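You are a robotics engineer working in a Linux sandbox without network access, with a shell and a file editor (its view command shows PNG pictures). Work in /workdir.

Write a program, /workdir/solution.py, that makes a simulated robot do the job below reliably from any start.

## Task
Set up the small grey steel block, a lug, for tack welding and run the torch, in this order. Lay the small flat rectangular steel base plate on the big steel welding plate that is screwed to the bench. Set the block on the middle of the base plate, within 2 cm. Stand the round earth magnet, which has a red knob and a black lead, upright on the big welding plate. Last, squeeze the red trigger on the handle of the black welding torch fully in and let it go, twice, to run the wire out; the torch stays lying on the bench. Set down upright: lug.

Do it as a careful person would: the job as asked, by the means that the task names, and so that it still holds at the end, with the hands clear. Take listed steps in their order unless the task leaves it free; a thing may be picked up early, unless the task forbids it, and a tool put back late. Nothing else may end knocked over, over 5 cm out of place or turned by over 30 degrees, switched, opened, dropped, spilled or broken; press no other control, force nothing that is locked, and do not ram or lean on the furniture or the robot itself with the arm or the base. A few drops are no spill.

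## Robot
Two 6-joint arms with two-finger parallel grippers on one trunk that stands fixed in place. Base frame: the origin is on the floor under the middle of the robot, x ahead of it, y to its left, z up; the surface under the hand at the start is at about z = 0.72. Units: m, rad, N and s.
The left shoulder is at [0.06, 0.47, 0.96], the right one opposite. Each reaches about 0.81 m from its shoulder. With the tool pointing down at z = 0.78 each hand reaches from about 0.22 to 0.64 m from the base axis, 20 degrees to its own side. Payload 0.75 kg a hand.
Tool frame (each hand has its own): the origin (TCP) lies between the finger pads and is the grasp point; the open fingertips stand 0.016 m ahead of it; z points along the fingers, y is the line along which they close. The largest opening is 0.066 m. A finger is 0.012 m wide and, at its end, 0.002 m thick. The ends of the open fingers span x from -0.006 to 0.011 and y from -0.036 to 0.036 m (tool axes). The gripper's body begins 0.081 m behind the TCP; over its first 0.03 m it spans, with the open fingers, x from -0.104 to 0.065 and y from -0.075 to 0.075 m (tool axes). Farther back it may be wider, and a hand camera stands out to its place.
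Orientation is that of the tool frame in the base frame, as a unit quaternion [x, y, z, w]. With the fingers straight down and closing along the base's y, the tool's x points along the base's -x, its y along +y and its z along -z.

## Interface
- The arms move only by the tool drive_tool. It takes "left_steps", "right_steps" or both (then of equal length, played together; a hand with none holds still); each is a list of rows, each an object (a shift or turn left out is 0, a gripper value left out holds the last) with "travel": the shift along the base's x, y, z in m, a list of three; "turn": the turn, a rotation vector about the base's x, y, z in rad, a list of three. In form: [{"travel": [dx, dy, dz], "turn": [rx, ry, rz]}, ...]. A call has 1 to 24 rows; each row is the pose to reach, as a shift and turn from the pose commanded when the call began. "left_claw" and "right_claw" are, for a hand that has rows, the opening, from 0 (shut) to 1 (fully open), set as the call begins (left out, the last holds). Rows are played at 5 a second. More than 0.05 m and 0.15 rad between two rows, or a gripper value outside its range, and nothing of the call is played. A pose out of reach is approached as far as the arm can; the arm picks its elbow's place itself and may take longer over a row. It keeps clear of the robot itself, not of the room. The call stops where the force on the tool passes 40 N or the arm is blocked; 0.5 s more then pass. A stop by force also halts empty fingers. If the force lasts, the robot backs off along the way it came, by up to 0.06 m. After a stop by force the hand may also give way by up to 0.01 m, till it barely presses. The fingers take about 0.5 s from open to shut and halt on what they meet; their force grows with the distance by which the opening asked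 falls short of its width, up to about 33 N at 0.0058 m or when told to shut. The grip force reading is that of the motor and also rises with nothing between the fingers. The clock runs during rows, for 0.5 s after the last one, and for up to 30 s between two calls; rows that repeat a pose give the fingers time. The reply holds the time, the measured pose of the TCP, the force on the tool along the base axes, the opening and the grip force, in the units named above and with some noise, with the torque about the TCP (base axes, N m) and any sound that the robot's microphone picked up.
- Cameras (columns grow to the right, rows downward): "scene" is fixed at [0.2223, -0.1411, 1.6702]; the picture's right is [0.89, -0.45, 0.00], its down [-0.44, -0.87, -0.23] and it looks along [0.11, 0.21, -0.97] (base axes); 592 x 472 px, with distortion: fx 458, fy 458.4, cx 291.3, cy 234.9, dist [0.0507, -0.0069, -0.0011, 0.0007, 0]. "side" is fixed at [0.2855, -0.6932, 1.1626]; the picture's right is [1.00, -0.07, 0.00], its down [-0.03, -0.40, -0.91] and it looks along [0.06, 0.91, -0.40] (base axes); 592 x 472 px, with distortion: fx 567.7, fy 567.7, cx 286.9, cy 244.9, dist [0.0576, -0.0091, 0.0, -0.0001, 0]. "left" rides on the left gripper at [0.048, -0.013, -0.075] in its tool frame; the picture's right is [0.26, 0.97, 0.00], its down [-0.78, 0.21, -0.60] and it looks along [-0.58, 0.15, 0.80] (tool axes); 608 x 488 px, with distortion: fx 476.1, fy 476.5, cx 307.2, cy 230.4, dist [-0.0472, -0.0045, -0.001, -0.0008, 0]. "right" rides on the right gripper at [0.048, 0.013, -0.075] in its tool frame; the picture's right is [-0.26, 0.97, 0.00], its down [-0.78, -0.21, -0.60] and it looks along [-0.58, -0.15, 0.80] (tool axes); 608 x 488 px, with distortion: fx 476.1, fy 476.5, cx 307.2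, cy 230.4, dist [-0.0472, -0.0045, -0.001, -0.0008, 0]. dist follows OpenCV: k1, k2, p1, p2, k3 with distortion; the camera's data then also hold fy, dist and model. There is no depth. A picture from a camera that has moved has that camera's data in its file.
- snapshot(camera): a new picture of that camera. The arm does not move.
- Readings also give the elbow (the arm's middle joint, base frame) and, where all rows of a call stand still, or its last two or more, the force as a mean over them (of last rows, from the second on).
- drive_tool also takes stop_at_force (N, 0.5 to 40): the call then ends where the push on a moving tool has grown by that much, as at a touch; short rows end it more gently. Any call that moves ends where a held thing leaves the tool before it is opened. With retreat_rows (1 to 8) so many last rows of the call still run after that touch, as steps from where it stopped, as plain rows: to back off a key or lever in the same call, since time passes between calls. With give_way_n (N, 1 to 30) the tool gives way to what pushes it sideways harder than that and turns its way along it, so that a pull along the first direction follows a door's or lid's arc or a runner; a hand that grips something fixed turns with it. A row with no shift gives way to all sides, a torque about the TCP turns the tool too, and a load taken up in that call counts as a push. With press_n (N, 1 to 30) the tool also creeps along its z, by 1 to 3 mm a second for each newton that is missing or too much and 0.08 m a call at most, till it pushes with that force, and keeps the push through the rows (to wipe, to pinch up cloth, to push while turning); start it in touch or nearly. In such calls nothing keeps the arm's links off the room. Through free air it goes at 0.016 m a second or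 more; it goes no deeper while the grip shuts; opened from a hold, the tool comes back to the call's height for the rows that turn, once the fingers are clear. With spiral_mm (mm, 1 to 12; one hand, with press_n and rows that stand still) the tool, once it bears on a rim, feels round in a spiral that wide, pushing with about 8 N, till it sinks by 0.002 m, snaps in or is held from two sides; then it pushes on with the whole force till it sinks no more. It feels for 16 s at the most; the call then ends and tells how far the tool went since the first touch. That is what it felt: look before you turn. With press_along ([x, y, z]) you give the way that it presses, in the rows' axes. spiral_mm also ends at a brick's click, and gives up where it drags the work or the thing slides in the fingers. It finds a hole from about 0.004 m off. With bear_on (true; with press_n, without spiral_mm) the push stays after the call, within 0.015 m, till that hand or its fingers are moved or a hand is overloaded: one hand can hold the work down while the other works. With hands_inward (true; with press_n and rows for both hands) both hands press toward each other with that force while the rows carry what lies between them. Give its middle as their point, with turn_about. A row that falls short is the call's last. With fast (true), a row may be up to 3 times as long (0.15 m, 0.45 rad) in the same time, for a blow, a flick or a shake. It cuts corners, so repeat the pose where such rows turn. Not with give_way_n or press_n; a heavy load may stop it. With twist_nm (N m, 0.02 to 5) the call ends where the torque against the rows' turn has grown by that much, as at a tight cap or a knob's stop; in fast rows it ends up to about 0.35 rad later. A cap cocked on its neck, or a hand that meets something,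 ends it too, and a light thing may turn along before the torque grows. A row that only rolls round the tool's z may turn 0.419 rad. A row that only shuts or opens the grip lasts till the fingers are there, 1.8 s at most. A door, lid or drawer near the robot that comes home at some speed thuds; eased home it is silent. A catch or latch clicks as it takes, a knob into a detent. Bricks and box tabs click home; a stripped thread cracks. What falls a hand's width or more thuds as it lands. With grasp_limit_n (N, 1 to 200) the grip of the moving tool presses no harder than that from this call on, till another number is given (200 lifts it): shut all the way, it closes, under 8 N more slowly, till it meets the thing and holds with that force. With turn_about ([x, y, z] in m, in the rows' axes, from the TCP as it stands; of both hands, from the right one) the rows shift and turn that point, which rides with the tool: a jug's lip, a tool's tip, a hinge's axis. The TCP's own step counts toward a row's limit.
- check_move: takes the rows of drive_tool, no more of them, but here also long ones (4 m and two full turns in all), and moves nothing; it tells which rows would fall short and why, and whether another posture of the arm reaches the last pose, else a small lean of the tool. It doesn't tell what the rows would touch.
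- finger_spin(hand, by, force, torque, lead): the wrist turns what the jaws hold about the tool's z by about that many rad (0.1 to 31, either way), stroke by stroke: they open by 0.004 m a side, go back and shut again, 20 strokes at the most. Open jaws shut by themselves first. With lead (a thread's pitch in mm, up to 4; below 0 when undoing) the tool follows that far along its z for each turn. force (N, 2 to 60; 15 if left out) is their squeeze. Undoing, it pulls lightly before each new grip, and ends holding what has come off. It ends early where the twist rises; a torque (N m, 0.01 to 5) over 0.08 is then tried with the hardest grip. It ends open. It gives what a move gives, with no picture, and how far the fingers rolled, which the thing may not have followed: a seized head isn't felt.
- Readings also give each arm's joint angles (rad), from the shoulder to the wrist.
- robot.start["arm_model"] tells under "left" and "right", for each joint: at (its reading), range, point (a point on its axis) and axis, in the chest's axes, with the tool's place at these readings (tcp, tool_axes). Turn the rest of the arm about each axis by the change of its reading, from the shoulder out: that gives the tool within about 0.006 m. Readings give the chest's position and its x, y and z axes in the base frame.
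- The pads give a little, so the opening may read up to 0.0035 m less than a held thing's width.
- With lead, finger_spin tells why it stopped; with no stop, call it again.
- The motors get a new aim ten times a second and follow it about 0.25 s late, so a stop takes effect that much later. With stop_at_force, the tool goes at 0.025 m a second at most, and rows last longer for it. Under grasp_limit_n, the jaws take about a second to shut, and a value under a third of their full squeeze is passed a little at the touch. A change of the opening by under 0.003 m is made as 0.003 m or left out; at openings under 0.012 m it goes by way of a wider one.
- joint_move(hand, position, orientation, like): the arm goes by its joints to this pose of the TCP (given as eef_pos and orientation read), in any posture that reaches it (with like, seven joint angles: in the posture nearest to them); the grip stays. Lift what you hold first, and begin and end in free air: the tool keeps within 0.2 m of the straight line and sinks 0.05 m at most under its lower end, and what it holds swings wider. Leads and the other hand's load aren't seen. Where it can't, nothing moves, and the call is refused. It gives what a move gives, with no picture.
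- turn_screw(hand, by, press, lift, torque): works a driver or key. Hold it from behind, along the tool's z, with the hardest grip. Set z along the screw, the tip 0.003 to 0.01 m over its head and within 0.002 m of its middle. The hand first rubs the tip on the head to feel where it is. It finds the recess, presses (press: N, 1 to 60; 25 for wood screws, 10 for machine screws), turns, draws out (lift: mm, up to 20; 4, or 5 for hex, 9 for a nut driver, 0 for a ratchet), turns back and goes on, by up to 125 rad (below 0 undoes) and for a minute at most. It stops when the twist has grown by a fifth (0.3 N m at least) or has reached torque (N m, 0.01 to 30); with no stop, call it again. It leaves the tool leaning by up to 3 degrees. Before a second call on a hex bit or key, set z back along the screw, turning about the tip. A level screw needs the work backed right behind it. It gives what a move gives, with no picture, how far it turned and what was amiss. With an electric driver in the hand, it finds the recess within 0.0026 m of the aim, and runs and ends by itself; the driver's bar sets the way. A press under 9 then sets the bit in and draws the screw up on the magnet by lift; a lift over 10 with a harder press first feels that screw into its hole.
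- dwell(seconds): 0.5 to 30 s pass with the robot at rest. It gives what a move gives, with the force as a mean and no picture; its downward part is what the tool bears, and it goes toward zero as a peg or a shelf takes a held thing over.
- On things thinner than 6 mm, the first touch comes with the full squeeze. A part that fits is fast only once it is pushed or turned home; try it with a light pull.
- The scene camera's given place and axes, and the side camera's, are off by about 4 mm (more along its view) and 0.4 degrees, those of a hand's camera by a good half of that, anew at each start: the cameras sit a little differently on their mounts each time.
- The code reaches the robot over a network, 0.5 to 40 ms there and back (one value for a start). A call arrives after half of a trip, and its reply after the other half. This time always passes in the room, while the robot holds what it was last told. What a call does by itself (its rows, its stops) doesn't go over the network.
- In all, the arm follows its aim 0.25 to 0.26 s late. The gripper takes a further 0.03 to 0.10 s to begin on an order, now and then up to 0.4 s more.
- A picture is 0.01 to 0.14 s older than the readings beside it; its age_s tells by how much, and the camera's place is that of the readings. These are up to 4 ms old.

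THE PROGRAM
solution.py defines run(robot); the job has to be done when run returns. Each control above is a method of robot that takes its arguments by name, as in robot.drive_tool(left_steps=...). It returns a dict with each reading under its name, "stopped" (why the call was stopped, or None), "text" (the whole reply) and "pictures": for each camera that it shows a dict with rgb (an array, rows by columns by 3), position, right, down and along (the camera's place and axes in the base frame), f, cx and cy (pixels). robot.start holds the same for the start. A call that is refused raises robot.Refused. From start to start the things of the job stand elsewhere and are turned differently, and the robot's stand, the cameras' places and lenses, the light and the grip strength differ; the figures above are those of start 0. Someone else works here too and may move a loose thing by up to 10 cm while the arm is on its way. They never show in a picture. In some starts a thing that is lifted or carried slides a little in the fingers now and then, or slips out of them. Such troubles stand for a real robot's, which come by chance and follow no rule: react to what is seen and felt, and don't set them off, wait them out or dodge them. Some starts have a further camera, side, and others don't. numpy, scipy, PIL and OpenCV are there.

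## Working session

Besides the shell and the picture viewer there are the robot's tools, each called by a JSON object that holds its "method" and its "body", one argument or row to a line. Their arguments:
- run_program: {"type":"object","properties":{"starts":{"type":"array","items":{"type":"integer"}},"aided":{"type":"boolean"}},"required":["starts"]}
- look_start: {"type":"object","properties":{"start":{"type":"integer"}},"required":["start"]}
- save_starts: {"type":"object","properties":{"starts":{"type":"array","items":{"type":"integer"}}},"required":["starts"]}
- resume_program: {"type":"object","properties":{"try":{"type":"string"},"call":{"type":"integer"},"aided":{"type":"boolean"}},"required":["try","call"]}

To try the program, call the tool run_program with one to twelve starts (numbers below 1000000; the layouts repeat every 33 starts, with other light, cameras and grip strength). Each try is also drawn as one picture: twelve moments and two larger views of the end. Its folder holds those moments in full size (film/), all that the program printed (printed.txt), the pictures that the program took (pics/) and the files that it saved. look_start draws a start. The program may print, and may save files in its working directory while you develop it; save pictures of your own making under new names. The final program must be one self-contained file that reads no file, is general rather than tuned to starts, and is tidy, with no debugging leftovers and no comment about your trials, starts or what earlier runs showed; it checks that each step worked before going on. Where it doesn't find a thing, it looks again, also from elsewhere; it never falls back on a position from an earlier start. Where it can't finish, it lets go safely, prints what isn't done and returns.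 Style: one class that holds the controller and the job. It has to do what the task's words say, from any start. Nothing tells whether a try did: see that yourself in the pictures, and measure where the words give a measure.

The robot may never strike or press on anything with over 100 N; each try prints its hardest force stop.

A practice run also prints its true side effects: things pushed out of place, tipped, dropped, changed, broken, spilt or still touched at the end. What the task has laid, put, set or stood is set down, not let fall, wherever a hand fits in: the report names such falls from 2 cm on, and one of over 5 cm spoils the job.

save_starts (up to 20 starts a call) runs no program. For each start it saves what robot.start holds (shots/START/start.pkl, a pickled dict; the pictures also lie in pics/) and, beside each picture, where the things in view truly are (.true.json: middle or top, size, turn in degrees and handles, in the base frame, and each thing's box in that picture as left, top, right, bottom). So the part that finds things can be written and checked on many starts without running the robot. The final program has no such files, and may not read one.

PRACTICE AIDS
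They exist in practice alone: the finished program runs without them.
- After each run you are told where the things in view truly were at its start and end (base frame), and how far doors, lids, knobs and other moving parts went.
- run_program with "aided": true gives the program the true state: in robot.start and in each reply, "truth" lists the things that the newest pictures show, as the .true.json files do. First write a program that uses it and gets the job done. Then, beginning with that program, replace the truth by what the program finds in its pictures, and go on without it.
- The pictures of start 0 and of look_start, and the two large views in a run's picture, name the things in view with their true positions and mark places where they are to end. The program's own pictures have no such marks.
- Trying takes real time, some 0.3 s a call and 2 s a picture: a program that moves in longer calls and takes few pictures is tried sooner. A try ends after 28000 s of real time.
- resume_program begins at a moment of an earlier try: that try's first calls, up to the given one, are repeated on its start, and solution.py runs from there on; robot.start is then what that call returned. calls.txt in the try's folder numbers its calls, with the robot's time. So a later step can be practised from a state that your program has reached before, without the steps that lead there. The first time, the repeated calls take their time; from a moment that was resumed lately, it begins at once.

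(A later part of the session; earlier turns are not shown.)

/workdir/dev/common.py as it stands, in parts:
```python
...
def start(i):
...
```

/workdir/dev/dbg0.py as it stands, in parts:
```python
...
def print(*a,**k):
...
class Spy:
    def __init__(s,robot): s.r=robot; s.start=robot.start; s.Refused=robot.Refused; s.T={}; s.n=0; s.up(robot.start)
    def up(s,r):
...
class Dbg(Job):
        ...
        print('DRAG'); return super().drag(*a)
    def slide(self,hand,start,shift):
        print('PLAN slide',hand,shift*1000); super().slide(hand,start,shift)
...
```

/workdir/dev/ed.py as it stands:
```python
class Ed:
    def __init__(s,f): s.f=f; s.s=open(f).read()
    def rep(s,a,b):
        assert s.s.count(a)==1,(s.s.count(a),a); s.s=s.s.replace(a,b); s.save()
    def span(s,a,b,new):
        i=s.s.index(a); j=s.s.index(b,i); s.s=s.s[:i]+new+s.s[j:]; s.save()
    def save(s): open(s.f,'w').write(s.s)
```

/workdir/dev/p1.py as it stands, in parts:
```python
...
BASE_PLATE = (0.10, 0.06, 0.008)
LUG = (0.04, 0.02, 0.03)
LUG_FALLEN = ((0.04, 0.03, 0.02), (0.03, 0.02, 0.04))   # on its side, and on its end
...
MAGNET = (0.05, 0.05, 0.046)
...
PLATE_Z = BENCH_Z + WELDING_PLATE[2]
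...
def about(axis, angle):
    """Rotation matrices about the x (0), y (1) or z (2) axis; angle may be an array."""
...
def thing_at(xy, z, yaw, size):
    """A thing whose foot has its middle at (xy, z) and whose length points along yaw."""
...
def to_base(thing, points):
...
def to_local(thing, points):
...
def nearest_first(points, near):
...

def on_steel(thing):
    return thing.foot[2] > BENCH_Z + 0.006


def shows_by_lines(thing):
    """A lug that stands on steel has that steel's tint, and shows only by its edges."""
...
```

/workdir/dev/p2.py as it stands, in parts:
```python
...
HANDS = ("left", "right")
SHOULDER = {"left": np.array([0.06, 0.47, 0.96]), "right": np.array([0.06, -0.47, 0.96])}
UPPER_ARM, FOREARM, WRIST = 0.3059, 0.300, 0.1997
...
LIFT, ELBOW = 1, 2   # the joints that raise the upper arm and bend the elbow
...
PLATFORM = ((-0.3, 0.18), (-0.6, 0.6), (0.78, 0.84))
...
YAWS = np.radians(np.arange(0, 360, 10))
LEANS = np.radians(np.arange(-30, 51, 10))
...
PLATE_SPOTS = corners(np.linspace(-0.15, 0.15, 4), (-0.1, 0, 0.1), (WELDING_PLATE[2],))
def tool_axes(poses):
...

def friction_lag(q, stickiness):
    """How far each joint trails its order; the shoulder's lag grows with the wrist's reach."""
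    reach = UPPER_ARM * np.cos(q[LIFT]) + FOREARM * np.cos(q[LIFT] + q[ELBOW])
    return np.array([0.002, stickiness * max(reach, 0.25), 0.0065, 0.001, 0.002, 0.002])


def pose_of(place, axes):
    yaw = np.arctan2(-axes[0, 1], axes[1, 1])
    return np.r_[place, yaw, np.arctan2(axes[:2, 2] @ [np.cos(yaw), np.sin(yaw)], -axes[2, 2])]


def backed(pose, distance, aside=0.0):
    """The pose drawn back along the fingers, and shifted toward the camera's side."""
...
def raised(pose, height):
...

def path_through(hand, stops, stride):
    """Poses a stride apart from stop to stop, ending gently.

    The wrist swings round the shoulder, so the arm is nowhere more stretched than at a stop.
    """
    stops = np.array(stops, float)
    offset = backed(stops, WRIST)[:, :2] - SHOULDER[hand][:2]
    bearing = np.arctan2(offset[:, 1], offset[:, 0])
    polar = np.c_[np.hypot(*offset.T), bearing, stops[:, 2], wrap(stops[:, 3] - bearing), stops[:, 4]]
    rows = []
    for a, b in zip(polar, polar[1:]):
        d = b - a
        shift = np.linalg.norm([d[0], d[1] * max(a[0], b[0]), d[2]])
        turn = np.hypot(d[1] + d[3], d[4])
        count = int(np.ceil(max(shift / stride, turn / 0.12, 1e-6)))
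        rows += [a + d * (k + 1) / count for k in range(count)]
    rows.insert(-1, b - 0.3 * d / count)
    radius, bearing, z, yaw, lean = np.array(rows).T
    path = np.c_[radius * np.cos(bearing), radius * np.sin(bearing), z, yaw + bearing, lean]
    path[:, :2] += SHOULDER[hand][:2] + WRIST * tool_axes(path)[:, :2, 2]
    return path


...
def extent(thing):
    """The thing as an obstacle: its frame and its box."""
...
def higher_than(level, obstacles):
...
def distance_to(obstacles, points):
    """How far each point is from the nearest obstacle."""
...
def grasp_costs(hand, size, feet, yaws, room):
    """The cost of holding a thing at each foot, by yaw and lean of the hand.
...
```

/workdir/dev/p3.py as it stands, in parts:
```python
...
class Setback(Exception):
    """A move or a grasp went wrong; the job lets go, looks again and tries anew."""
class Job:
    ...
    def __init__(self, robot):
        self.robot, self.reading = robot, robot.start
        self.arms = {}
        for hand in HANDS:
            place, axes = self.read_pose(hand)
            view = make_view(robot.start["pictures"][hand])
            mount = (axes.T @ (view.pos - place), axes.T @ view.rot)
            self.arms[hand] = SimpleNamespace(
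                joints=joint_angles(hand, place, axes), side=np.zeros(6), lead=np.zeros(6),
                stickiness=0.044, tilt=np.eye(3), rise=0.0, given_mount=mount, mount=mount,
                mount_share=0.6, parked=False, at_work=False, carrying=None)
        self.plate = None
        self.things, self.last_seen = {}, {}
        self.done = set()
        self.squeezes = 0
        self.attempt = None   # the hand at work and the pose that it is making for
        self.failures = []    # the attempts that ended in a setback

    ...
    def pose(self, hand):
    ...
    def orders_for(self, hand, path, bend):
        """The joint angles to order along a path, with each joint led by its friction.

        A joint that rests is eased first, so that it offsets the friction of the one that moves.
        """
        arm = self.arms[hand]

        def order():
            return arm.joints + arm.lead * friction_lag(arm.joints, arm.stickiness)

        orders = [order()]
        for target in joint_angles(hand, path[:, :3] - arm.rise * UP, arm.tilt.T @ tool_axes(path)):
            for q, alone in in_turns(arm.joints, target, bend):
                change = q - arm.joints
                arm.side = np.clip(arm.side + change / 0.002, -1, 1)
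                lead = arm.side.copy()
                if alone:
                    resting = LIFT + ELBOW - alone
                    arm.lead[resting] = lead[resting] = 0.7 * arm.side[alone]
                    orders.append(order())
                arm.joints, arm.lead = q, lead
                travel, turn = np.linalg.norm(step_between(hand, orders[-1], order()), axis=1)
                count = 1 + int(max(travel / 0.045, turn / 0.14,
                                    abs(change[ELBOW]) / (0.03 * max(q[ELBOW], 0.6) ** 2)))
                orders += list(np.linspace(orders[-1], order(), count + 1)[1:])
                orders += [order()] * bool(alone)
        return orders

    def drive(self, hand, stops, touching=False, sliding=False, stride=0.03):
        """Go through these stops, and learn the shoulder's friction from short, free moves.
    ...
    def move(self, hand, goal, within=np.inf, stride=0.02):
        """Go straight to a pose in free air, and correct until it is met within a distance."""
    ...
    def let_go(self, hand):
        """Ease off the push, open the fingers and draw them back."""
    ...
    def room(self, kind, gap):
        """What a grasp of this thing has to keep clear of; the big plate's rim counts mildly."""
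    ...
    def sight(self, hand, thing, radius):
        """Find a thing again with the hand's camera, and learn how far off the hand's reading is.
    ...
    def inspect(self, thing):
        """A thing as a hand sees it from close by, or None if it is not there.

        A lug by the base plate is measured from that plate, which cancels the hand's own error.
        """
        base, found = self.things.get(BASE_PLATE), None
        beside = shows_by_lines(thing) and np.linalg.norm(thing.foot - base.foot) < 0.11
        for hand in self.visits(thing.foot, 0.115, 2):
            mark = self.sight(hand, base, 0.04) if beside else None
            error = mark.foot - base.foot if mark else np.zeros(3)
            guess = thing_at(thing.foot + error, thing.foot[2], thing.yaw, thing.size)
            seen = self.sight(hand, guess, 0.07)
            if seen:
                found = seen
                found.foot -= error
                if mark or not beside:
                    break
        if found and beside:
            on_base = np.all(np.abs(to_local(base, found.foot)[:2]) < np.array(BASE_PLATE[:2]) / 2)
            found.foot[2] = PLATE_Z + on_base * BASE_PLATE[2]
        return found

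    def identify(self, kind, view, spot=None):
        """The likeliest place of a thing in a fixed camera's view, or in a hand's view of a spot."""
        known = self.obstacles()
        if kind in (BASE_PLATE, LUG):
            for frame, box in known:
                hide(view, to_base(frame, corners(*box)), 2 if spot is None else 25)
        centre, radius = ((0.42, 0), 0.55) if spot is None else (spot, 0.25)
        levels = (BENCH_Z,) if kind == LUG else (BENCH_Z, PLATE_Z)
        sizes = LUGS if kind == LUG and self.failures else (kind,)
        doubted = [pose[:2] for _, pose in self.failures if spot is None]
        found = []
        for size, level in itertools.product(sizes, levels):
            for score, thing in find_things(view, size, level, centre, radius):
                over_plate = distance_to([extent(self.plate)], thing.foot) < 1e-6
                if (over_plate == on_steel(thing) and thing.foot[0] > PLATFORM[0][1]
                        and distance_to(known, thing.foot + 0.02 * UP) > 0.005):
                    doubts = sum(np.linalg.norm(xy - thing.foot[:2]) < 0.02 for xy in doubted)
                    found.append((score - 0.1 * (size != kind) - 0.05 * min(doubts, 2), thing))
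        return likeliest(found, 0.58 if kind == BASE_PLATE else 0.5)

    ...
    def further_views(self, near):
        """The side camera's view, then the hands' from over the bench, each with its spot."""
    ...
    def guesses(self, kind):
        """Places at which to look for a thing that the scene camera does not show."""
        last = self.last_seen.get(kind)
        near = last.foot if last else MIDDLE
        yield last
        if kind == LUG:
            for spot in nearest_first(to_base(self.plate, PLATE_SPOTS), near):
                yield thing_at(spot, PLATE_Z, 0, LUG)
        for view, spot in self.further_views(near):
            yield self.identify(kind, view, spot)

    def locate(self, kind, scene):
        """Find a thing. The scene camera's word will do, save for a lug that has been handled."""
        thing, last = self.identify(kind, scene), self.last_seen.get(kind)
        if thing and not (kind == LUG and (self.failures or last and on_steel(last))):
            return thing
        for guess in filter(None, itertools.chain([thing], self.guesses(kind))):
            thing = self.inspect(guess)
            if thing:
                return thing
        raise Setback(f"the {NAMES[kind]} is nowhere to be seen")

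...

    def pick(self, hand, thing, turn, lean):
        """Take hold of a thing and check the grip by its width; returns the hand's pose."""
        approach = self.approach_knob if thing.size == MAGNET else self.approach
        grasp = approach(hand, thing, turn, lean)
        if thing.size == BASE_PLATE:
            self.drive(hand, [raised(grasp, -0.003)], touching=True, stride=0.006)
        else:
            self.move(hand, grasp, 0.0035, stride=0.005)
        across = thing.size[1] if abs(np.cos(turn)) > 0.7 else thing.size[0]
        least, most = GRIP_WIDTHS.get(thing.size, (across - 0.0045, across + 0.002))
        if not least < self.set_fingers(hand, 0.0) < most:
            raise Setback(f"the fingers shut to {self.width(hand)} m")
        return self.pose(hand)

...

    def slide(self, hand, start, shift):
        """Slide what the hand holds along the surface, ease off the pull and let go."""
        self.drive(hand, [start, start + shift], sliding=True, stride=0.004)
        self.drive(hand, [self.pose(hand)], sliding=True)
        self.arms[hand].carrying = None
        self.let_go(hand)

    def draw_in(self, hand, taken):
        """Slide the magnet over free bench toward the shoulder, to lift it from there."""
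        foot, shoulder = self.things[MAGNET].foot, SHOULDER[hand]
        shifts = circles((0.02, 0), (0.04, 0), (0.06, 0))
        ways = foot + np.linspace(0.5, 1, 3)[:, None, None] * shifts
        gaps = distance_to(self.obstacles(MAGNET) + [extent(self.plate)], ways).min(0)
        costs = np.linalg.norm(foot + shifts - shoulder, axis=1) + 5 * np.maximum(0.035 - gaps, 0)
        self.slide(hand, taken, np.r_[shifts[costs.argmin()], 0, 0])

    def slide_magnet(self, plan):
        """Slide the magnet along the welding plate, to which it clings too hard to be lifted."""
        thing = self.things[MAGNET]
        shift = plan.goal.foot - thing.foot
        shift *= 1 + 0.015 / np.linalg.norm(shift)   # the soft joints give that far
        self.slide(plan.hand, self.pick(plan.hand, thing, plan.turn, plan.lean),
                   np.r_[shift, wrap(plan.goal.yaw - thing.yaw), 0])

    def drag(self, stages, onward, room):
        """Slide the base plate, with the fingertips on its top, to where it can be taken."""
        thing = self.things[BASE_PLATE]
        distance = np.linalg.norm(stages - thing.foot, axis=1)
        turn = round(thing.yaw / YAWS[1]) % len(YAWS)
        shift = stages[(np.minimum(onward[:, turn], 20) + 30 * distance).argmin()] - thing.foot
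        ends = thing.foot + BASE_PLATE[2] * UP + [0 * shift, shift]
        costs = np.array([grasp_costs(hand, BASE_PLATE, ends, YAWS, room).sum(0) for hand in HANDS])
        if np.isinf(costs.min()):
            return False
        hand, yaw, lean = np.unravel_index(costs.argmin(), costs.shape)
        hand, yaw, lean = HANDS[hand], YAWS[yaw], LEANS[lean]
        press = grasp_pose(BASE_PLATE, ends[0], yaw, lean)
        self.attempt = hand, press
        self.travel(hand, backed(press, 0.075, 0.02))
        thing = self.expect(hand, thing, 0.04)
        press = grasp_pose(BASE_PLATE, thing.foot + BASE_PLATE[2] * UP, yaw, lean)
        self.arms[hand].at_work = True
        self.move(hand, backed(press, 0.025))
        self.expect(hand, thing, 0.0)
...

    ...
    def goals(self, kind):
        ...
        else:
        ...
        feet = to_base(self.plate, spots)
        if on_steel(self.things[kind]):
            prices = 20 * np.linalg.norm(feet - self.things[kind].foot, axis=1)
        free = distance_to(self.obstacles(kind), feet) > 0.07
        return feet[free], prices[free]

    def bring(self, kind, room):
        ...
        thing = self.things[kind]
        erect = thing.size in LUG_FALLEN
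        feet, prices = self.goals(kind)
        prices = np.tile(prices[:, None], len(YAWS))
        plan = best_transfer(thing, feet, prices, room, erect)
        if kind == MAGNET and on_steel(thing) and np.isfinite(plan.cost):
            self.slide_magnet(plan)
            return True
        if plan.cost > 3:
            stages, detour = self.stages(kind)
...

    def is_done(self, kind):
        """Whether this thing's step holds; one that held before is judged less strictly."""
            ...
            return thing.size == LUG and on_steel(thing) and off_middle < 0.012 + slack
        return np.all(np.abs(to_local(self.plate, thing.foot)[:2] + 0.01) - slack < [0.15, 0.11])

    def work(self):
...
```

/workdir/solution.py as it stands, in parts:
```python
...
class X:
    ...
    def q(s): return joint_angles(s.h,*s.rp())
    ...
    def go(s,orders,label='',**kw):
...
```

```bash
cd /workdir/dev; cat > e12.py <<'EOF'
from ed import Ed
e=Ed('p2.py')
e.span('def friction_lag(','def pose_of(','''def soft_joints(q, stickiness):
    """How far each joint sags under the arm's weight, and how far friction lets it trail."""
    forearm = FOREARM * np.cos(q[LIFT] + q[ELBOW])
    reach = UPPER_ARM * np.cos(q[LIFT]) + forearm
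    return (np.array([0, 0.063 * reach, 0.02 * forearm, 0, 0, 0]),
            np.array([0.002, stickiness * max(reach, 0.25), 0.0065, 0.001, 0.002, 0.002]))


''')
e.rep('''def path_through(''','''def swung(hand, pose, angle):
    """The pose to which the waist alone takes the hand."""
    place = SHOULDER[hand] + about(2, angle) @ (pose[:3] - SHOULDER[hand])
    return np.r_[place, pose[3] + angle, pose[4]]


def path_through(''')
e=Ed('p3.py')
e.rep('''with each joint led by its friction.''','''offset for sag and friction.''')
e.rep('''            return arm.joints + arm.lead * friction_lag(arm.joints, arm.stickiness)
''','''            sag, lag = soft_joints(arm.joints, arm.stickiness)
            return arm.joints - sag + arm.lead * lag
''')
e.rep('''    def pick(self, hand, thing, turn, lean):''','''    def straddle(self, hand, grasp):
        """Lower the fingertips to the bench on both sides of the base plate, which barely fits."""
        aim, across = grasp, np.r_[tool_axes(grasp)[:, 1], 0, 0]
        for _ in range(3):
            self.drive(hand, [raised(aim, -0.003)], touching=True, stride=0.006)
            miss = self.pose(hand) - grasp
            if miss[2] < 0.007:
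                return
            aim = aim - 0.5 * (miss @ across) * across
            self.move(hand, backed(aim, 0.016), 0.003, stride=0.008)
        raise Setback("a fingertip keeps landing on the base plate")

    def pick(self, hand, thing, turn, lean):''')
e.rep('''            self.drive(hand, [raised(grasp, -0.003)], touching=True, stride=0.006)
        else:''','''            self.straddle(hand, grasp)
        else:''')
e.span('    def slide(self, hand, start, shift):','    def draw_in(','''    def end_slide(self, hand):
        """Ease off the pull on a thing that has been slid, and let go."""
        self.drive(hand, [self.pose(hand)], sliding=True)
        self.arms[hand].carrying = None
        self.let_go(hand)

''')
e.rep('''        self.slide(hand, taken, np.r_[shifts[costs.argmin()], 0, 0])
''','''        self.drive(hand, [taken, taken + np.r_[shifts[costs.argmin()], 0, 0]],
                   sliding=True, stride=0.004)
        self.end_slide(hand)
''')
e.span('    def slide_magnet(self, plan):','    def drag(','''    def slide_magnet(self, room):
        """Slide the magnet in from the welding plate's rim, where it clings too hard to be lifted.

        Only the waist has the strength to spare, so the way is an arc round the shoulder.
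        """
        thing, options = self.things[MAGNET], []
        for hand, swing in itertools.product(HANDS, np.linspace(-0.11, 0.11, 12)):
            offset = thing.foot - SHOULDER[hand]
            turns = np.arctan2(offset[1], offset[0]) + YAWS[::18] - thing.yaw
            end = SHOULDER[hand] + about(2, swing) @ offset
            costs = (grasp_costs(hand, MAGNET, thing.foot, thing.yaw + turns, room)[0]
                     + grasp_costs(hand, MAGNET, end, thing.yaw + turns + swing, room)[0]
                     + 600 * np.maximum(self.overhang(end) + 0.015, 0).sum() + 10 * abs(swing))
            turn, lean = np.unravel_index(costs.argmin(), costs.shape)
            if distance_to(higher_than(PLATE_Z, room.obstacles), end) > 0.035:
                options.append((costs.min(), hand, swing, turns[turn], LEANS[lean]))
        cost, hand, swing, turn, lean = min(options, default=[np.inf] * 5)
        if np.isinf(cost):
            return False
        self.slides += 1
        taken = self.pick(hand, thing, turn, lean)
        for angle in np.arange(0.04, abs(swing) + 0.16, 0.02) * np.sign(swing):
            self.drive(hand, [swung(hand, taken, angle)], sliding=True, stride=0.006)
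            if np.linalg.norm((self.pose(hand) - taken)[:2]) > abs(swing) * 0.55:
                break
        self.end_slide(hand)
        return True

''')
e.rep('''        if on_steel(self.things[kind]):
            prices = 20 * np.linalg.norm(feet - self.things[kind].foot, axis=1)
''','''        if on_steel(self.things[kind]):
            prices = 20 * np.linalg.norm(feet - self.things[kind].foot, axis=1)
''')
e.rep('''        erect = thing.size in LUG_FALLEN
        feet''','''        if kind == MAGNET and on_steel(thing):
            return self.slide_magnet(room)
        erect = thing.size in LUG_FALLEN
        feet''')
e.rep('''        if kind == MAGNET and on_steel(thing) and np.isfinite(plan.cost):
            self.slide_magnet(plan)
            return True
''','')
e.rep('''    def is_done(self, kind):''','''    def overhang(self, foot):
        """How far a foot lies outside the inner part of the welding plate, along and across it."""
        return np.abs(to_local(self.plate, foot)[:2] + 0.01) - [0.15, 0.11]

    def is_done(self, kind):''')
e.rep('''        return np.all(np.abs(to_local(self.plate, thing.foot)[:2] + 0.01) - slack < [0.15, 0.11])
''','''        if kind == MAGNET and self.slides >= 4:   # it will not go farther in
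            return on_steel(thing)
        return self.overhang(thing.foot).max() < slack
''')
e.rep('''        self.squeezes = 0
''','''        self.squeezes = self.slides = 0
''')
e=Ed('dbg0.py')
e.span("    def slide(self,hand,start,shift):","_lik=","""    def draw_in(self,*a):
        print('PLAN draw in'); super().draw_in(*a)
    def slide_magnet(self,*a):
        print('PLAN slide magnet'); return super().slide_magnet(*a)
""")
e.rep("s.r=robot; s.start=robot.start;","s.r=robot; s.start=robot.start if 'left' in (robot.start.get('pictures') or {}) and 'right' in robot.start['pictures'] else dict(robot.start,pictures={c:robot.snapshot(camera=c)['pictures'][c] for c in ('left','right','scene')});")
EOF
python e12.py; cat p1.py p1b.py p2.py p3.py dbg0.py > ../solution.py; python tr.py 022_start14 293 305 s| cut -c1-100 | head -8
```

```text
#293 fingers 1.0 w 66.1 grip 0.2 at (511,170,778) -79.7 19.9
294 l 507,191,835 -80,20 d7,6,9 F15,-6,-7 e1.25 w66
296 l 0,210,970 -103,0 d7,-2,10 F-2,-12,1 e1.93 w66
SURVEY #297 torch trigger (384,-110,720) 280.9 0.89/-0.19 (508,144,732) 354.2
SURVEY #297 earth magnet (509,125,732) 0.0 0.89/0.00 []
SURVEY #297 steel base plate (523,366,732) 67.5 0.84/0.72 (477,115,732) 67.5
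SURVEY #297 steel lug None 0.16/0.16 (182,-381,720) 45.0
299 l 501,368,861 350,-10 d-10,1,-12 F5,-1,6 e1.25 w66
```

```bash
cd /workdir/dev; python - <<'EOF'
from ed import Ed
e=Ed('p3.py')
e.rep('''            if np.linalg.norm((self.pose(hand) - taken)[:2]) > abs(swing) * 0.55:
''','''            if (self.pose(hand) - goal)[:2] @ (goal - taken)[:2] > 0:
''')
e.rep('''        taken = self.pick(hand, thing, turn, lean)
        for angle''','''        taken = self.pick(hand, thing, turn, lean)
        goal = swung(hand, taken, swing)
        for angle''')
EOF
cat p1.py p1b.py p2.py p3.py dbg0.py > ../solution.py
```

```text
(no output)
```

{"method": "resume_program", "body": {
  "try": "022_start14",
  "call": 296
}}

```text
start 14: the program ran to its end; ended at 1606 s after 151 calls; force stops 0; side effects: none; picture: runs/028_start14/film.png
truly, at the start (base frame, m): steel base plate middle [0.269, -0.064, 0.724], turned 62.0 degrees; welding plate top [0.6, 0.29, 0.732], turned -90.0 degrees; steel lug middle [0.346, 0.179, 0.735], turned -171.0 degrees; steel base plate top top [0.269, -0.064, 0.728], turned 62.0 degrees; earth magnet middle [0.6, -0.049, 0.743], turned -21.0 degrees; torch trigger middle [0.494, -0.156, 0.735], slid to -0.0 (shut 0.0, open 0.005); welding torch middle [0.485, -0.136, 0.735], turned -90.0 degrees; pliers middle [0.602, 0.527, 0.728], turned 5.0 degrees; bench grinder start button middle [0.622, -0.199, 0.765], slid to -0.0 (shut 0.0, open 0.005); earth lead middle [0.603, -0.232, 0.738]; wire brush middle [0.585, 0.615, 0.74], turned 0.0 degrees; bench grinder stop button middle [0.622, -0.243, 0.765], slid to -0.0 (shut 0.0, open 0.005); drive wheel middle [0.7, -0.115, 0.85], turned to 0.0 degrees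 (shut 0.0, open 360.0)
truly, at the end (base frame, m): steel base plate middle [0.529, 0.358, 0.736], turned 71.0 degrees; welding plate top [0.6, 0.29, 0.732], turned -90.0 degrees; steel lug middle [0.53, 0.352, 0.755], turned -173.0 degrees; steel base plate top top [0.529, 0.358, 0.74], turned 71.0 degrees; earth magnet middle [0.54, 0.154, 0.755], turned -164.0 degrees; torch trigger middle [0.369, -0.113, 0.735], slid to -0.0 (shut 0.0, open 0.005)
truly, parts that move: torch trigger slides from 0 (shut) to 5 (open) mm: -0 at the start, -0 to 5.1 on the way, -0 at the end; bench grinder start button slides from 0 (shut) to 5 (open) mm: -0 at the start, -0 to -0 on the way, -0 at the end; bench grinder stop button slides from 0 (shut) to 5 (open) mm: -0 at the start, -0 to -0 on the way, -0 at the end; drive wheel turns from 0 (shut) to 360 (open) degrees: 0 at the start, 0 to 0 on the way, 0 at the end; welder power switch turns from 0 (shut) to 90 (open) degrees: 90 at the start, 90 to 90 on the way, 90 at the end
The job is done.
real 608 calls 148 clock 1606.2
```

```bash
cd /workdir/dev; python tr.py 028_start14 1 150 s | grep -v -E "SURVEY.*(base plate|lug|torch)|0,-?210,970|sight \(5[23]" | cut -c1-100 | sed -n '1,42p'; python tr.py 028_start14 | cut -c1-120
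```

```text
SURVEY #3 earth magnet (508,125,732) 0.0 0.87/0.00 []
6 l 509,133,856 120,-20 d-4,2,-4 F3,-2,3 e1.19 w66
#7 sight (507,136,732) 0.0 -> None share 0.22 tilt [0. 0. 0.] rise 0.0
15 l 472,166,847 320,0 d1,-3,-0 F-10,8,1 e1.07 w66
#16 sight (507,136,732) 0.0 -> (481,97,732) 4.6 share 0.20 tilt [0.8 0.2 0. ] rise 0.8
SURVEY inspect (507,136,732) 0.0 ('(481,97,732) 4.6', (0.04, 0.02, 0.03), array([-271, -28.1]))
PLAN steel lug left cost 3.9 turn 180 lean -20 goal (524,366,740) 30.0
19 l 515,361,884 210,-20 d0,0,3 F16,-6,-2 e1.53 w66
23 l 470,96,849 185,-20 d-1,-1,-4 F-4,4,3 e1.11 w66
#24 sight (481,97,732) 4.6 -> None share 0.20 tilt [1.2 0. 0. ] rise 0.2
Setback: the hand does not see the thing as it was.
SURVEY #28 earth magnet (508,124,732) 0.0 0.86/0.00 []
30 l 470,162,837 280,10 d-2,3,-6 F-2,1,1 e1.25 w66
#31 sight (481,97,732) 4.6 -> None share 0.22 tilt [0. 0. 0.] rise 0.0
36 l 464,94,855 190,-30 d1,-2,-0 F-10,13,2 e1.17 w66
#37 sight (481,97,732) 4.6 -> None share 0.23 tilt [0. 0. 0.] rise 0.0
SURVEY inspect (481,97,732) 4.6
42 l 496,200,837 280,10 d2,1,6 F-7,3,1 e1.21 w66
#43 sight (507,136,732) 0.0 -> None share 0.26 tilt [0. 0. 0.] rise 0.0
48 l 490,133,855 190,-30 d-2,-0,-3 F1,-2,6 e1.26 w66
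#49 sight (507,136,732) 0.0 -> None share 0.25 tilt [0. 0. 0.] rise 0.0
SURVEY inspect (507,136,732) 0.0
55 l 554,200,824 310,20 d2,1,1 F-5,3,3 e1.17 w66
#56 sight (607,136,732) 0.0 -> None share 0.19 tilt [0. 0. 0.] rise 0.0
63 l 590,140,855 170,-30 d-2,-1,-1 F4,-3,5 e0.97 w66
#64 sight (607,136,732) 0.0 -> None share 0.24 tilt [0. 0. 0.] rise 0.0
SURVEY inspect (607,136,732) 0.0
69 l 507,282,847 270,0 d3,0,3 F0,-1,-8 e1.23 w66
#70 sight (506,236,732) 0.0 -> None share 0.31 tilt [0. 0. 0.] rise 0.0
72 l 511,236,856 180,-20 d-0,3,-1 F13,-8,-4 e1.45 w66
#73 sight (506,236,732) 0.0 -> None share 0.23 tilt [0. 0. 0.] rise 0.0
SURVEY inspect (506,236,732) 0.0
75 l 589,233,855 190,-30 d-2,-2,-3 F-6,3,3 e1.17 w66
#76 sight (606,236,732) 0.0 -> None None tilt [0. 0. 0.] rise 0.0
82 l 557,278,837 320,10 d0,0,-0 F2,-2,4 e1.16 w66
#83 sight (606,236,732) 0.0 -> None None tilt [0. 0. 0.] rise 0.0
SURVEY inspect (606,236,732) 0.0
86 l 623,185,809 330,30 d-0,-2,-1 F-8,2,4 e0.99 w66
#87 sight (707,136,732) 0.0 -> None share 0.11 tilt [0. 0. 0.] rise 0.0
89 l 623,185,809 330,30 d2,1,9 F3,-2,-7 e1.01 w66
#90 sight (707,136,732) 0.0 -> None share 0.25 tilt [0. 0. 0.] rise 0.0
SURVEY inspect (707,136,732) 0.0
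PLAN steel lug left cost 3.9 turn 180 lean -20 goal (524,366,740) 30.0
    #24 sight (481,97,732) 4.6 -> None share 0.20 tilt [1.2 0. 0. ] rise 0.2 Setback: the hand does not see the thing as
PLAN slide magnet
```

```bash
cd /workdir/dev; python tr.py 028_start14 1 150 | awk '/PLAN slide/{p=1} p' | cut -c1-90 | head -24; python - <<'EOF'
from ed import Ed
e=Ed('p3.py')
e.rep('''            seen = self.sight(hand, guess, 0.07)
            if seen:
''','''            seen = self.sight(hand, guess, 0.07)
            if seen and not (shows_by_lines(seen) and self.overhang(seen.foot).max() > 0.04):
''')
EOF
```

```text
PLAN slide magnet
96 l 466,158,875 -38,12 d3,-1,4 F12,-8,-4 e1.27 w66
#97 sight (508,124,732) 0.0 -> (509,116,732) 0.0 share 1.00 tilt [2.1 0.9 0. ] rise -1.9
98 l 511,115,834 -38,20 d-6,3,-6 F-10,8,2 e1.17 w66
99 l 511,115,834 -38,20 d1,1,3 F4,-4,3 e1.14 w66
101 l 511,115,796 -38,20 d2,1,-2 F-6,5,5 e1.16 w66
#102 sight (509,116,732) 0.0 -> (509,119,732) 0.0 share 1.00 tilt [2.9 0.8 0. ] rise -3.4
103 l 512,118,780 -38,20 d2,-1,2 F2,-2,6 e1.17 w66
#104 sight (509,119,732) 0.0 -> (510,119,732) 0.0 share 1.00 tilt [3.3 1. 0. ] rise -3.2
105 l 512,118,774 -38,20 d-0,1,-1 F4,-4,5 e1.17 w66
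#106 fingers 0.0 w 31.1 grip 32.8 at (512,118,773) -37.5 19.8
107 l 526,137,773 -35,20 d-13,-18,-0 F-18,1,4 e1.17 w31
108 l 532,146,773 -34,20 d-4,-8,0 F-16,7,3 e1.16 w31
109 l 539,156,773 -33,20 d-5,-10,-0 F-5,-1,4 e1.16 w31
110 l 545,166,773 -32,20 d-5,-11,0 F-16,4,2 e1.16 w31
111 l 551,175,773 -31,20 d-4,-12,0 F-5,-0,1 e1.16 w31
112 l 546,164,774 -31,20 d-1,-7,-0 F-14,6,3 e1.14 w31
#113 fingers 1.0 w 66.1 grip 0.0 at (545,159,773) -31.0 19.9
115 l 546,159,833 -31,20 d-1,-2,-2 F2,-0,-8 e1.13 w66
118 l 0,210,970 -103,0 d0,0,1 F-3,-13,1 e1.95 w66
121 l 524,385,861 280,-10 d1,2,1 F0,1,4 e1.23 w66
#122 sight (525,365,732) 67.5 -> (529,350,732) 72.1 share 0.82 tilt [ 0.1 0.4 -0. ] rise -
#123 sight (531,345,740) 9.2 -> (531,349,740) 8.6 share 0.72 tilt [2.3 0.8 0. ] rise 4.0
125 l 0,210,970 -103,0 d-1,-1,-2 F-1,-12,-0 e1.95 w66
```

```bash
cd /workdir/dev; cat > e13.py <<'EOF'
from ed import Ed
e=Ed('p1.py')
e.rep('''def on_steel(thing):''','''def lies_over(support, foot, inset=0.0):
    return np.all(np.abs(to_local(support, foot)[:2]) < np.array(support.size[:2]) / 2 - inset)


def on_steel(thing):''')
e=Ed('p3.py')
e.rep('''            if seen and not (shows_by_lines(seen) and self.overhang(seen.foot).max() > 0.04):
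''','''            if seen and (not shows_by_lines(seen) or lies_over(self.plate, seen.foot, 0.008)):
''')
e.rep('''            on_base = np.all(np.abs(to_local(base, found.foot)[:2]) < np.array(BASE_PLATE[:2]) / 2)
            found.foot[2] = PLATE_Z + on_base * BASE_PLATE[2]
''','''            found.foot[2] = PLATE_Z + lies_over(base, found.foot) * BASE_PLATE[2]
''')
e.rep('''                over_plate = distance_to([extent(self.plate)], thing.foot) < 1e-6
                if (over_plate == on_steel(thing) and thing.foot[0] > PLATFORM[0][1]
''','''                if (lies_over(self.plate, thing.foot) == on_steel(thing)
                        and thing.foot[0] > PLATFORM[0][1]
''')
e.span('''        yield last
''','''    def locate(''','''        elsewhere = (self.identify(kind, view, spot) for view, spot in self.further_views(near))
        on_plate = []
        if kind == LUG:
            spots = np.vstack([self.things[BASE_PLATE].foot, to_base(self.plate, PLATE_SPOTS)])
            on_plate = [thing_at(spot, PLATE_Z, 0, LUG) for spot in nearest_first(spots, near)
                        if lies_over(self.plate, spot)]
        return itertools.chain(*(([last], on_plate, elsewhere) if last else (elsewhere, on_plate)))

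''')
EOF
python e13.py; cat p1.py p1b.py p2.py p3.py dbg0.py > ../solution.py; python -c "import ast;ast.parse(open('../solution.py').read())"
```

```text
(no output)
```

{"method": "run_program", "body": {
  "starts": [53,34,35,36,39,40,49,50]
}}

```text
start 53: the program ran to its end; ended at 685 s after 192 calls; force stops 1, the hardest at 40 N; side effects: none; picture: runs/029_start53/film.png
truly, at the start (base frame, m): steel base plate middle [0.28, 0.037, 0.724], turned 33.0 degrees; welding plate top [0.65, 0.24, 0.732], turned -90.0 degrees; steel lug middle [0.266, 0.302, 0.735], turned -46.0 degrees; steel base plate top top [0.28, 0.037, 0.728], turned 33.0 degrees; earth magnet middle [0.64, -0.105, 0.743], turned 175.0 degrees; torch trigger middle [0.544, -0.207, 0.735], slid to -0.0 (shut 0.0, open 0.005); welding torch middle [0.535, -0.186, 0.735], turned -90.0 degrees; earth lead middle [0.583, -0.306, 0.749]; bench grinder start button middle [0.672, -0.249, 0.765], slid to -0.0 (shut 0.0, open 0.005); drive wheel middle [0.75, -0.165, 0.85], turned to 0.0 degrees (shut 0.0, open 360.0); bench grinder stop button middle [0.672, -0.293, 0.765], slid to -0.0 (shut 0.0, open 0.005)
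truly, at the end (base frame, m): steel base plate middle [0.598, 0.342, 0.736], turned -4.0 degrees; welding plate top [0.65, 0.24, 0.732], turned -90.0 degrees; steel lug middle [0.602, 0.339, 0.755], turned -164.0 degrees; steel base plate top top [0.598, 0.342, 0.74], turned -4.0 degrees; earth magnet middle [0.567, 0.197, 0.755], turned -124.0 degrees; torch trigger middle [0.535, -0.207, 0.735], slid to -0.0 (shut 0.0, open 0.005)
truly, parts that move: torch trigger slides from 0 (shut) to 5 (open) mm: -0 at the start, -0 to 5.1 on the way, -0 at the end; bench grinder start button slides from 0 (shut) to 5 (open) mm: -0 at the start, -0 to -0 on the way, -0 at the end; drive wheel turns from 0 (shut) to 360 (open) degrees: 0 at the start, 0 to 0 on the way, 0 at the end; bench grinder stop button slides from 0 (shut) to 5 (open) mm: -0 at the start, -0 to -0 on the way, -0 at the end; bench scale tare button slides from 0 (shut) to 2 (open) mm: -0 at the start, -0 to -0 on the way, -0 at the end; welder power switch turns from 0 (shut) to 90 (open) degrees: 90 at the start, 90 to 90 on the way, 90 at the end
The job is done.
real 762 calls 192 clock 684.6

start 34: the program ran to its end; ended at 405 s after 133 calls; force stops 0; side effects: none; picture: runs/029_start34/film.png
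truly, at the start (base frame, m): steel base plate middle [0.323, 0.056, 0.724], turned -20.0 degrees; welding plate top [0.55, 0.24, 0.732], turned -90.0 degrees; steel lug middle [0.285, 0.276, 0.735], turned 7.0 degrees; steel base plate top top [0.323, 0.056, 0.728], turned -20.0 degrees; earth magnet middle [0.548, -0.007, 0.743], turned -150.0 degrees; torch trigger middle [0.444, -0.207, 0.735], slid to -0.0 (shut 0.0, open 0.005); pliers middle [0.552, 0.477, 0.728], turned 5.0 degrees; wire brush middle [0.535, 0.565, 0.74], turned 0.0 degrees; welding torch middle [0.435, -0.186, 0.735], turned -90.0 degrees; drive wheel middle [0.65, -0.165, 0.85], turned to 0.0 degrees (shut 0.0, open 360.0); bench grinder start button middle [0.572, -0.249, 0.765], slid to -0.0 (shut 0.0, open 0.005); bench grinder stop button middle [0.572, -0.293, 0.765], slid to -0.0 (shut 0.0, open 0.005); angle iron offcut middle [0.775, 0.15, 0.735], turned -96.0 degrees
truly, at the end (base frame, m): steel base plate middle [0.489, 0.313, 0.736], turned -24.0 degrees; welding plate top [0.55, 0.24, 0.732], turned -90.0 degrees; steel lug middle [0.495, 0.307, 0.755], turned 5.0 degrees; steel base plate top top [0.489, 0.313, 0.74], turned -24.0 degrees; earth magnet middle [0.458, 0.097, 0.755], turned -162.0 degrees; torch trigger middle [0.441, -0.206, 0.735], slid to -0.0 (shut 0.0, open 0.005)
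truly, parts that move: torch trigger slides from 0 (shut) to 5 (open) mm: -0 at the start, -0 to 5.1 on the way, -0 at the end; drive wheel turns from 0 (shut) to 360 (open) degrees: 0 at the start, 0 to 0 on the way, 0 at the end; bench grinder start button slides from 0 (shut) to 5 (open) mm: -0 at the start, -0 to -0 on the way, -0 at the end; bench grinder stop button slides from 0 (shut) to 5 (open) mm: -0 at the start, -0 to -0 on the way, -0 at the end; bench scale tare button slides from 0 (shut) to 2 (open) mm: -0 at the start, -0 to -0 on the way, -0 at the end; welder power switch turns from 0 (shut) to 90 (open) degrees: 90 at the start, 90 to 90 on the way, 90 at the end; current dial turns from -60 (shut) to 60 (open) degrees: 0 at the start, 0 to 0 on the way, 0 at the end; trigger mode switch turns from 0 (shut) to 90 (open) degrees: 0 at the start, 0 to 0 on the way, 0 at the end
The job is done.
real 505 calls 133 clock 405.4

start 35: the program ran to its end; ended at 963 s after 264 calls; force stops 2, the hardest at 40 N; side effects: none; picture: runs/029_start35/film.png
truly, at the start (base frame, m): steel base plate middle [0.274, 0.011, 0.724], turned 63.0 degrees; welding plate top [0.65, 0.24, 0.732], turned -90.0 degrees; steel lug middle [0.475, 0.136, 0.735], turned -140.0 degrees; steel base plate top top [0.274, 0.011, 0.728], turned 63.0 degrees; earth magnet middle [0.639, -0.097, 0.743], turned -10.0 degrees; torch trigger middle [0.544, -0.207, 0.735], slid to -0.0 (shut 0.0, open 0.005); welding torch middle [0.535, -0.186, 0.735], turned -90.0 degrees; bench grinder start button middle [0.672, -0.249, 0.765], slid to -0.0 (shut 0.0, open 0.005); earth lead middle [0.648, -0.276, 0.731]; bench grinder stop button middle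 [0.672, -0.293, 0.765], slid to -0.0 (shut 0.0, open 0.005); drive wheel middle [0.75, -0.165, 0.85], turned to 0.0 degrees (shut 0.0, open 360.0); pliers middle [0.652, 0.477, 0.728], turned 5.0 degrees
truly, at the end (base frame, m): steel base plate middle [0.589, 0.341, 0.736], turned 135.0 degrees; welding plate top [0.65, 0.24, 0.732], turned -90.0 degrees; steel lug middle [0.591, 0.343, 0.755], turned -135.0 degrees; steel base plate top top [0.589, 0.341, 0.74], turned 135.0 degrees; earth magnet middle [0.559, 0.194, 0.755], turned 0.0 degrees; torch trigger middle [0.534, -0.207, 0.735], slid to -0.0 (shut 0.0, open 0.005)
truly, parts that move: torch trigger slides from 0 (shut) to 5 (open) mm: -0 at the start, -0 to 5.1 on the way, -0 at the end; bench grinder start button slides from 0 (shut) to 5 (open) mm: -0 at the start, -0 to -0 on the way, -0 at the end; bench grinder stop button slides from 0 (shut) to 5 (open) mm: -0 at the start, -0 to -0 on the way, -0 at the end; drive wheel turns from 0 (shut) to 360 (open) degrees: 0 at the start, 0 to 0 on the way, 0 at the end; welder power switch turns from 0 (shut) to 90 (open) degrees: 90 at the start, 90 to 90 on the way, 90 at the end; current dial turns from -60 (shut) to 60 (open) degrees: 0 at the start, 0 to 0 on the way, 0 at the end; trigger mode switch turns from 0 (shut) to 90 (open) degrees: 0 at the start, 0 to 0 on the way, 0 at the end
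The job is done.
real 1055 calls 264 clock 963.5

start 36: the program ran to its end; ended at 924 s after 345 calls; force stops 0; side effects: none; picture: runs/029_start36/film.png
truly, at the start (base frame, m): steel base plate middle [0.248, -0.032, 0.724], turned -63.0 degrees; welding plate top [0.55, 0.29, 0.732], turned -90.0 degrees; steel lug middle [0.389, 0.283, 0.735], turned 132.0 degrees; steel base plate top top [0.248, -0.032, 0.728], turned -63.0 degrees; earth magnet middle [0.567, 0.048, 0.743], turned -34.0 degrees; torch trigger middle [0.444, -0.157, 0.735], slid to -0.0 (shut 0.0, open 0.005); welding torch middle [0.435, -0.136, 0.735], turned -90.0 degrees; drive wheel middle [0.65, -0.115, 0.85], turned to 0.0 degrees (shut 0.0, open 360.0); bench grinder start button middle [0.572, -0.199, 0.765], slid to -0.0 (shut 0.0, open 0.005); pliers middle [0.552, 0.527, 0.728], turned 5.0 degrees
truly, at the end (base frame, m): steel base plate middle [0.228, 0.016, 0.724], turned -72.0 degrees; welding plate top [0.55, 0.29, 0.732], turned -90.0 degrees; steel lug middle [0.389, 0.283, 0.735], turned 132.0 degrees; steel base plate top top [0.228, 0.016, 0.728], turned -72.0 degrees; earth magnet middle [0.567, 0.048, 0.743], turned -34.0 degrees; torch trigger middle [0.444, -0.157, 0.735], slid to -0.0 (shut 0.0, open 0.005)
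truly, parts that move: torch trigger slides from 0 (shut) to 5 (open) mm: -0 at the start, -0 to -0 on the way, -0 at the end; drive wheel turns from 0 (shut) to 360 (open) degrees: 0 at the start, 0 to 0 on the way, 0 at the end; bench grinder start button slides from 0 (shut) to 5 (open) mm: -0 at the start, -0 to -0 on the way, -0 at the end; bench grinder stop button slides from 0 (shut) to 5 (open) mm: -0 at the start, -0 to -0 on the way, -0 at the end
Not done: laying the base plate on the welding plate; setting the lug on the middle of the base plate; standing the earth magnet on the welding plate; squeezing the torch's trigger twice.
real 1053 calls 345 clock 924.0

start 39: the program ran to its end; ended at 355 s after 124 calls; force stops 0; side effects: none; picture: runs/029_start39/film.png
truly, at the start (base frame, m): steel base plate middle [0.302, 0.034, 0.724], turned 116.0 degrees; welding plate top [0.55, 0.24, 0.732], turned -90.0 degrees; steel lug middle [0.289, 0.268, 0.735], turned 158.0 degrees; steel base plate top top [0.302, 0.034, 0.728], turned 116.0 degrees; earth magnet middle [0.578, -0.012, 0.743], turned -68.0 degrees; torch trigger middle [0.444, -0.206, 0.735], slid to -0.0 (shut 0.0, open 0.005); welding torch middle [0.435, -0.186, 0.735], turned -90.0 degrees; drive wheel middle [0.65, -0.165, 0.85], turned to 0.0 degrees (shut 0.0, open 360.0); bench grinder start button middle [0.572, -0.249, 0.765], slid to -0.0 (shut 0.0, open 0.005); bench grinder stop button middle [0.572, -0.293, 0.765], slid to -0.0 (shut 0.0, open 0.005); pliers middle [0.552, 0.477, 0.728], turned 5.0 degrees; earth lead middle [0.551, -0.361, 0.727]
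truly, at the end (base frame, m): steel base plate middle [0.492, 0.305, 0.736], turned 123.0 degrees; welding plate top [0.55, 0.24, 0.732], turned -90.0 degrees; steel lug middle [0.491, 0.309, 0.755], turned 162.0 degrees; steel base plate top top [0.492, 0.305, 0.74], turned 123.0 degrees; earth magnet middle [0.465, 0.097, 0.755], turned -38.0 degrees; torch trigger middle [0.441, -0.206, 0.735], slid to -0.0 (shut 0.0, open 0.005)
truly, parts that move: torch trigger slides from 0 (shut) to 5 (open) mm: -0 at the start, -0 to 5 on the way, -0 at the end; drive wheel turns from 0 (shut) to 360 (open) degrees: 0 at the start, 0 to 0 on the way, 0 at the end; bench grinder start button slides from 0 (shut) to 5 (open) mm: -0 at the start, -0 to -0 on the way, -0 at the end; bench grinder stop button slides from 0 (shut) to 5 (open) mm: -0 at the start, -0 to -0 on the way, -0 at the end; bench scale tare button slides from 0 (shut) to 2 (open) mm: -0 at the start, -0 to -0 on the way, -0 at the end
The job is done.
real 457 calls 124 clock 354.9

start 40: the program ran to its end; ended at 355 s after 119 calls; force stops 2, the hardest at 59 N; side effects: none; picture: runs/029_start40/film.png
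truly, at the start (base frame, m): steel base plate middle [0.261, 0.026, 0.724], turned -131.0 degrees; welding plate top [0.55, 0.19, 0.732], turned -90.0 degrees; steel lug middle [0.308, 0.247, 0.735], turned 87.0 degrees; steel base plate top top [0.261, 0.026, 0.728], turned -131.0 degrees; earth magnet middle [0.566, -0.137, 0.743], turned -33.0 degrees; torch trigger middle [0.444, -0.257, 0.735], slid to -0.0 (shut 0.0, open 0.005); welding torch middle [0.435, -0.236, 0.735], turned -90.0 degrees; earth lead middle [0.407, -0.317, 0.736]; drive wheel middle [0.65, -0.215, 0.85], turned to 0.0 degrees (shut 0.0, open 360.0); bench grinder start button middle [0.572, -0.299, 0.765], slid to -0.0 (shut 0.0, open 0.005); bench grinder stop button middle [0.572, -0.343, 0.765], slid to -0.0 (shut 0.0, open 0.005); quench pot middle [0.785, -0.125, 0.773], turned -90.0 degrees
truly, at the end (base frame, m): steel base plate middle [0.494, 0.267, 0.736], turned -139.0 degrees; welding plate top [0.55, 0.19, 0.732], turned -90.0 degrees; steel lug middle [0.49, 0.261, 0.755], turned 92.0 degrees; steel base plate top top [0.494, 0.267, 0.74], turned -139.0 degrees; earth magnet middle [0.48, 0.045, 0.755], turned 8.0 degrees; torch trigger middle [0.442, -0.256, 0.735], slid to -0.0 (shut 0.0, open 0.005)
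truly, parts that move: torch trigger slides from 0 (shut) to 5 (open) mm: -0 at the start, -0 to 5.1 on the way, -0 at the end; drive wheel turns from 0 (shut) to 360 (open) degrees: 0 at the start, 0 to 0 on the way, 0 at the end; bench grinder start button slides from 0 (shut) to 5 (open) mm: -0 at the start, -0 to -0 on the way, -0 at the end; bench grinder stop button slides from 0 (shut) to 5 (open) mm: -0 at the start, -0 to -0 on the way, -0 at the end; bench scale tare button slides from 0 (shut) to 2 (open) mm: -0 at the start, -0 to -0 on the way, -0 at the end
The job is done.
real 437 calls 119 clock 355.4

start 49: the program ran to its end; ended at 768 s after 223 calls; force stops 1, the hardest at 40 N; side effects: none; picture: runs/029_start49/film.png
truly, at the start (base frame, m): steel base plate middle [0.286, 0.053, 0.724], turned -85.0 degrees; welding plate top [0.65, 0.24, 0.732], turned -90.0 degrees; steel lug middle [0.427, 0.246, 0.735], turned 153.0 degrees; steel base plate top top [0.286, 0.053, 0.728], turned -85.0 degrees; earth magnet middle [0.624, -0.145, 0.743], turned -90.0 degrees; torch trigger middle [0.544, -0.206, 0.735], slid to -0.0 (shut 0.0, open 0.005); welding torch middle [0.535, -0.186, 0.735], turned -90.0 degrees; bench grinder start button middle [0.672, -0.249, 0.765], slid to -0.0 (shut 0.0, open 0.005); drive wheel middle [0.75, -0.165, 0.85], turned to 0.0 degrees (shut 0.0, open 360.0)
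truly, at the end (base frame, m): steel base plate middle [0.591, 0.342, 0.736], turned -30.0 degrees; welding plate top [0.65, 0.24, 0.732], turned -90.0 degrees; steel lug middle [0.592, 0.341, 0.755], turned 151.0 degrees; steel base plate top top [0.591, 0.342, 0.74], turned -30.0 degrees; earth magnet middle [0.562, 0.14, 0.755], turned -28.0 degrees; torch trigger middle [0.532, -0.207, 0.735], slid to -0.0 (shut 0.0, open 0.005)
truly, parts that move: torch trigger slides from 0 (shut) to 5 (open) mm: -0 at the start, -0 to 5 on the way, -0 at the end; bench grinder start button slides from 0 (shut) to 5 (open) mm: -0 at the start, -0 to -0 on the way, -0 at the end; drive wheel turns from 0 (shut) to 360 (open) degrees: 0 at the start, 0 to 0 on the way, 0 at the end; bench scale tare button slides from 0 (shut) to 2 (open) mm: -0 at the start, -0 to -0 on the way, -0 at the end; bench grinder stop button slides from 0 (shut) to 5 (open) mm: -0 at the start, -0 to -0 on the way, -0 at the end; welder power switch turns from 0 (shut) to 90 (open) degrees: 90 at the start, 90 to 90 on the way, 90 at the end
The job is done.
real 920 calls 223 clock 768.2

start 50: the program ran to its end; ended at 454 s after 156 calls; force stops 1, the hardest at 40 N; side effects: none; picture: runs/029_start50/film.png
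truly, at the start (base frame, m): steel base plate middle [0.242, -0.116, 0.724], turned 61.0 degrees; welding plate top [0.55, 0.24, 0.732], turned -90.0 degrees; steel lug middle [0.32, 0.253, 0.735], turned -107.0 degrees; steel base plate top top [0.242, -0.116, 0.728], turned 61.0 degrees; earth magnet middle [0.526, -0.107, 0.743], turned -97.0 degrees; torch trigger middle [0.444, -0.207, 0.735], slid to -0.0 (shut 0.0, open 0.005); welding torch middle [0.435, -0.186, 0.735], turned -90.0 degrees; drive wheel middle [0.65, -0.165, 0.85], turned to 0.0 degrees (shut 0.0, open 360.0); bench grinder start button middle [0.572, -0.249, 0.765], slid to -0.0 (shut 0.0, open 0.005); bench grinder stop button middle [0.572, -0.293, 0.765], slid to -0.0 (shut 0.0, open 0.005); earth lead middle [0.552, -0.34, 0.727]; pliers middle [0.552, 0.477, 0.728], turned 5.0 degrees
truly, at the end (base frame, m): steel base plate middle [0.498, 0.321, 0.736], turned -70.0 degrees; welding plate top [0.55, 0.24, 0.732], turned -90.0 degrees; steel lug middle [0.502, 0.325, 0.755], turned -109.0 degrees; steel base plate top top [0.498, 0.321, 0.74], turned -70.0 degrees; earth magnet middle [0.46, 0.095, 0.755], turned -43.0 degrees; torch trigger middle [0.439, -0.206, 0.735], slid to -0.0 (shut 0.0, open 0.005)
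truly, parts that move: torch trigger slides from 0 (shut) to 5 (open) mm: -0 at the start, -0 to 5 on the way, -0 at the end; drive wheel turns from 0 (shut) to 360 (open) degrees: 0 at the start, 0 to 0 on the way, 0 at the end; bench grinder start button slides from 0 (shut) to 5 (open) mm: -0 at the start, -0 to -0 on the way, -0 at the end; bench grinder stop button slides from 0 (shut) to 5 (open) mm: -0 at the start, -0 to -0 on the way, -0 at the end; welder power switch turns from 0 (shut) to 90 (open) degrees: 90 at the start, 90 to 90 on the way, 90 at the end; current dial turns from -60 (shut) to 60 (open) degrees: 0 at the start, 0 to 0 on the way, 0 at the end
The job is done.
real 537 calls 156 clock 454.5
```

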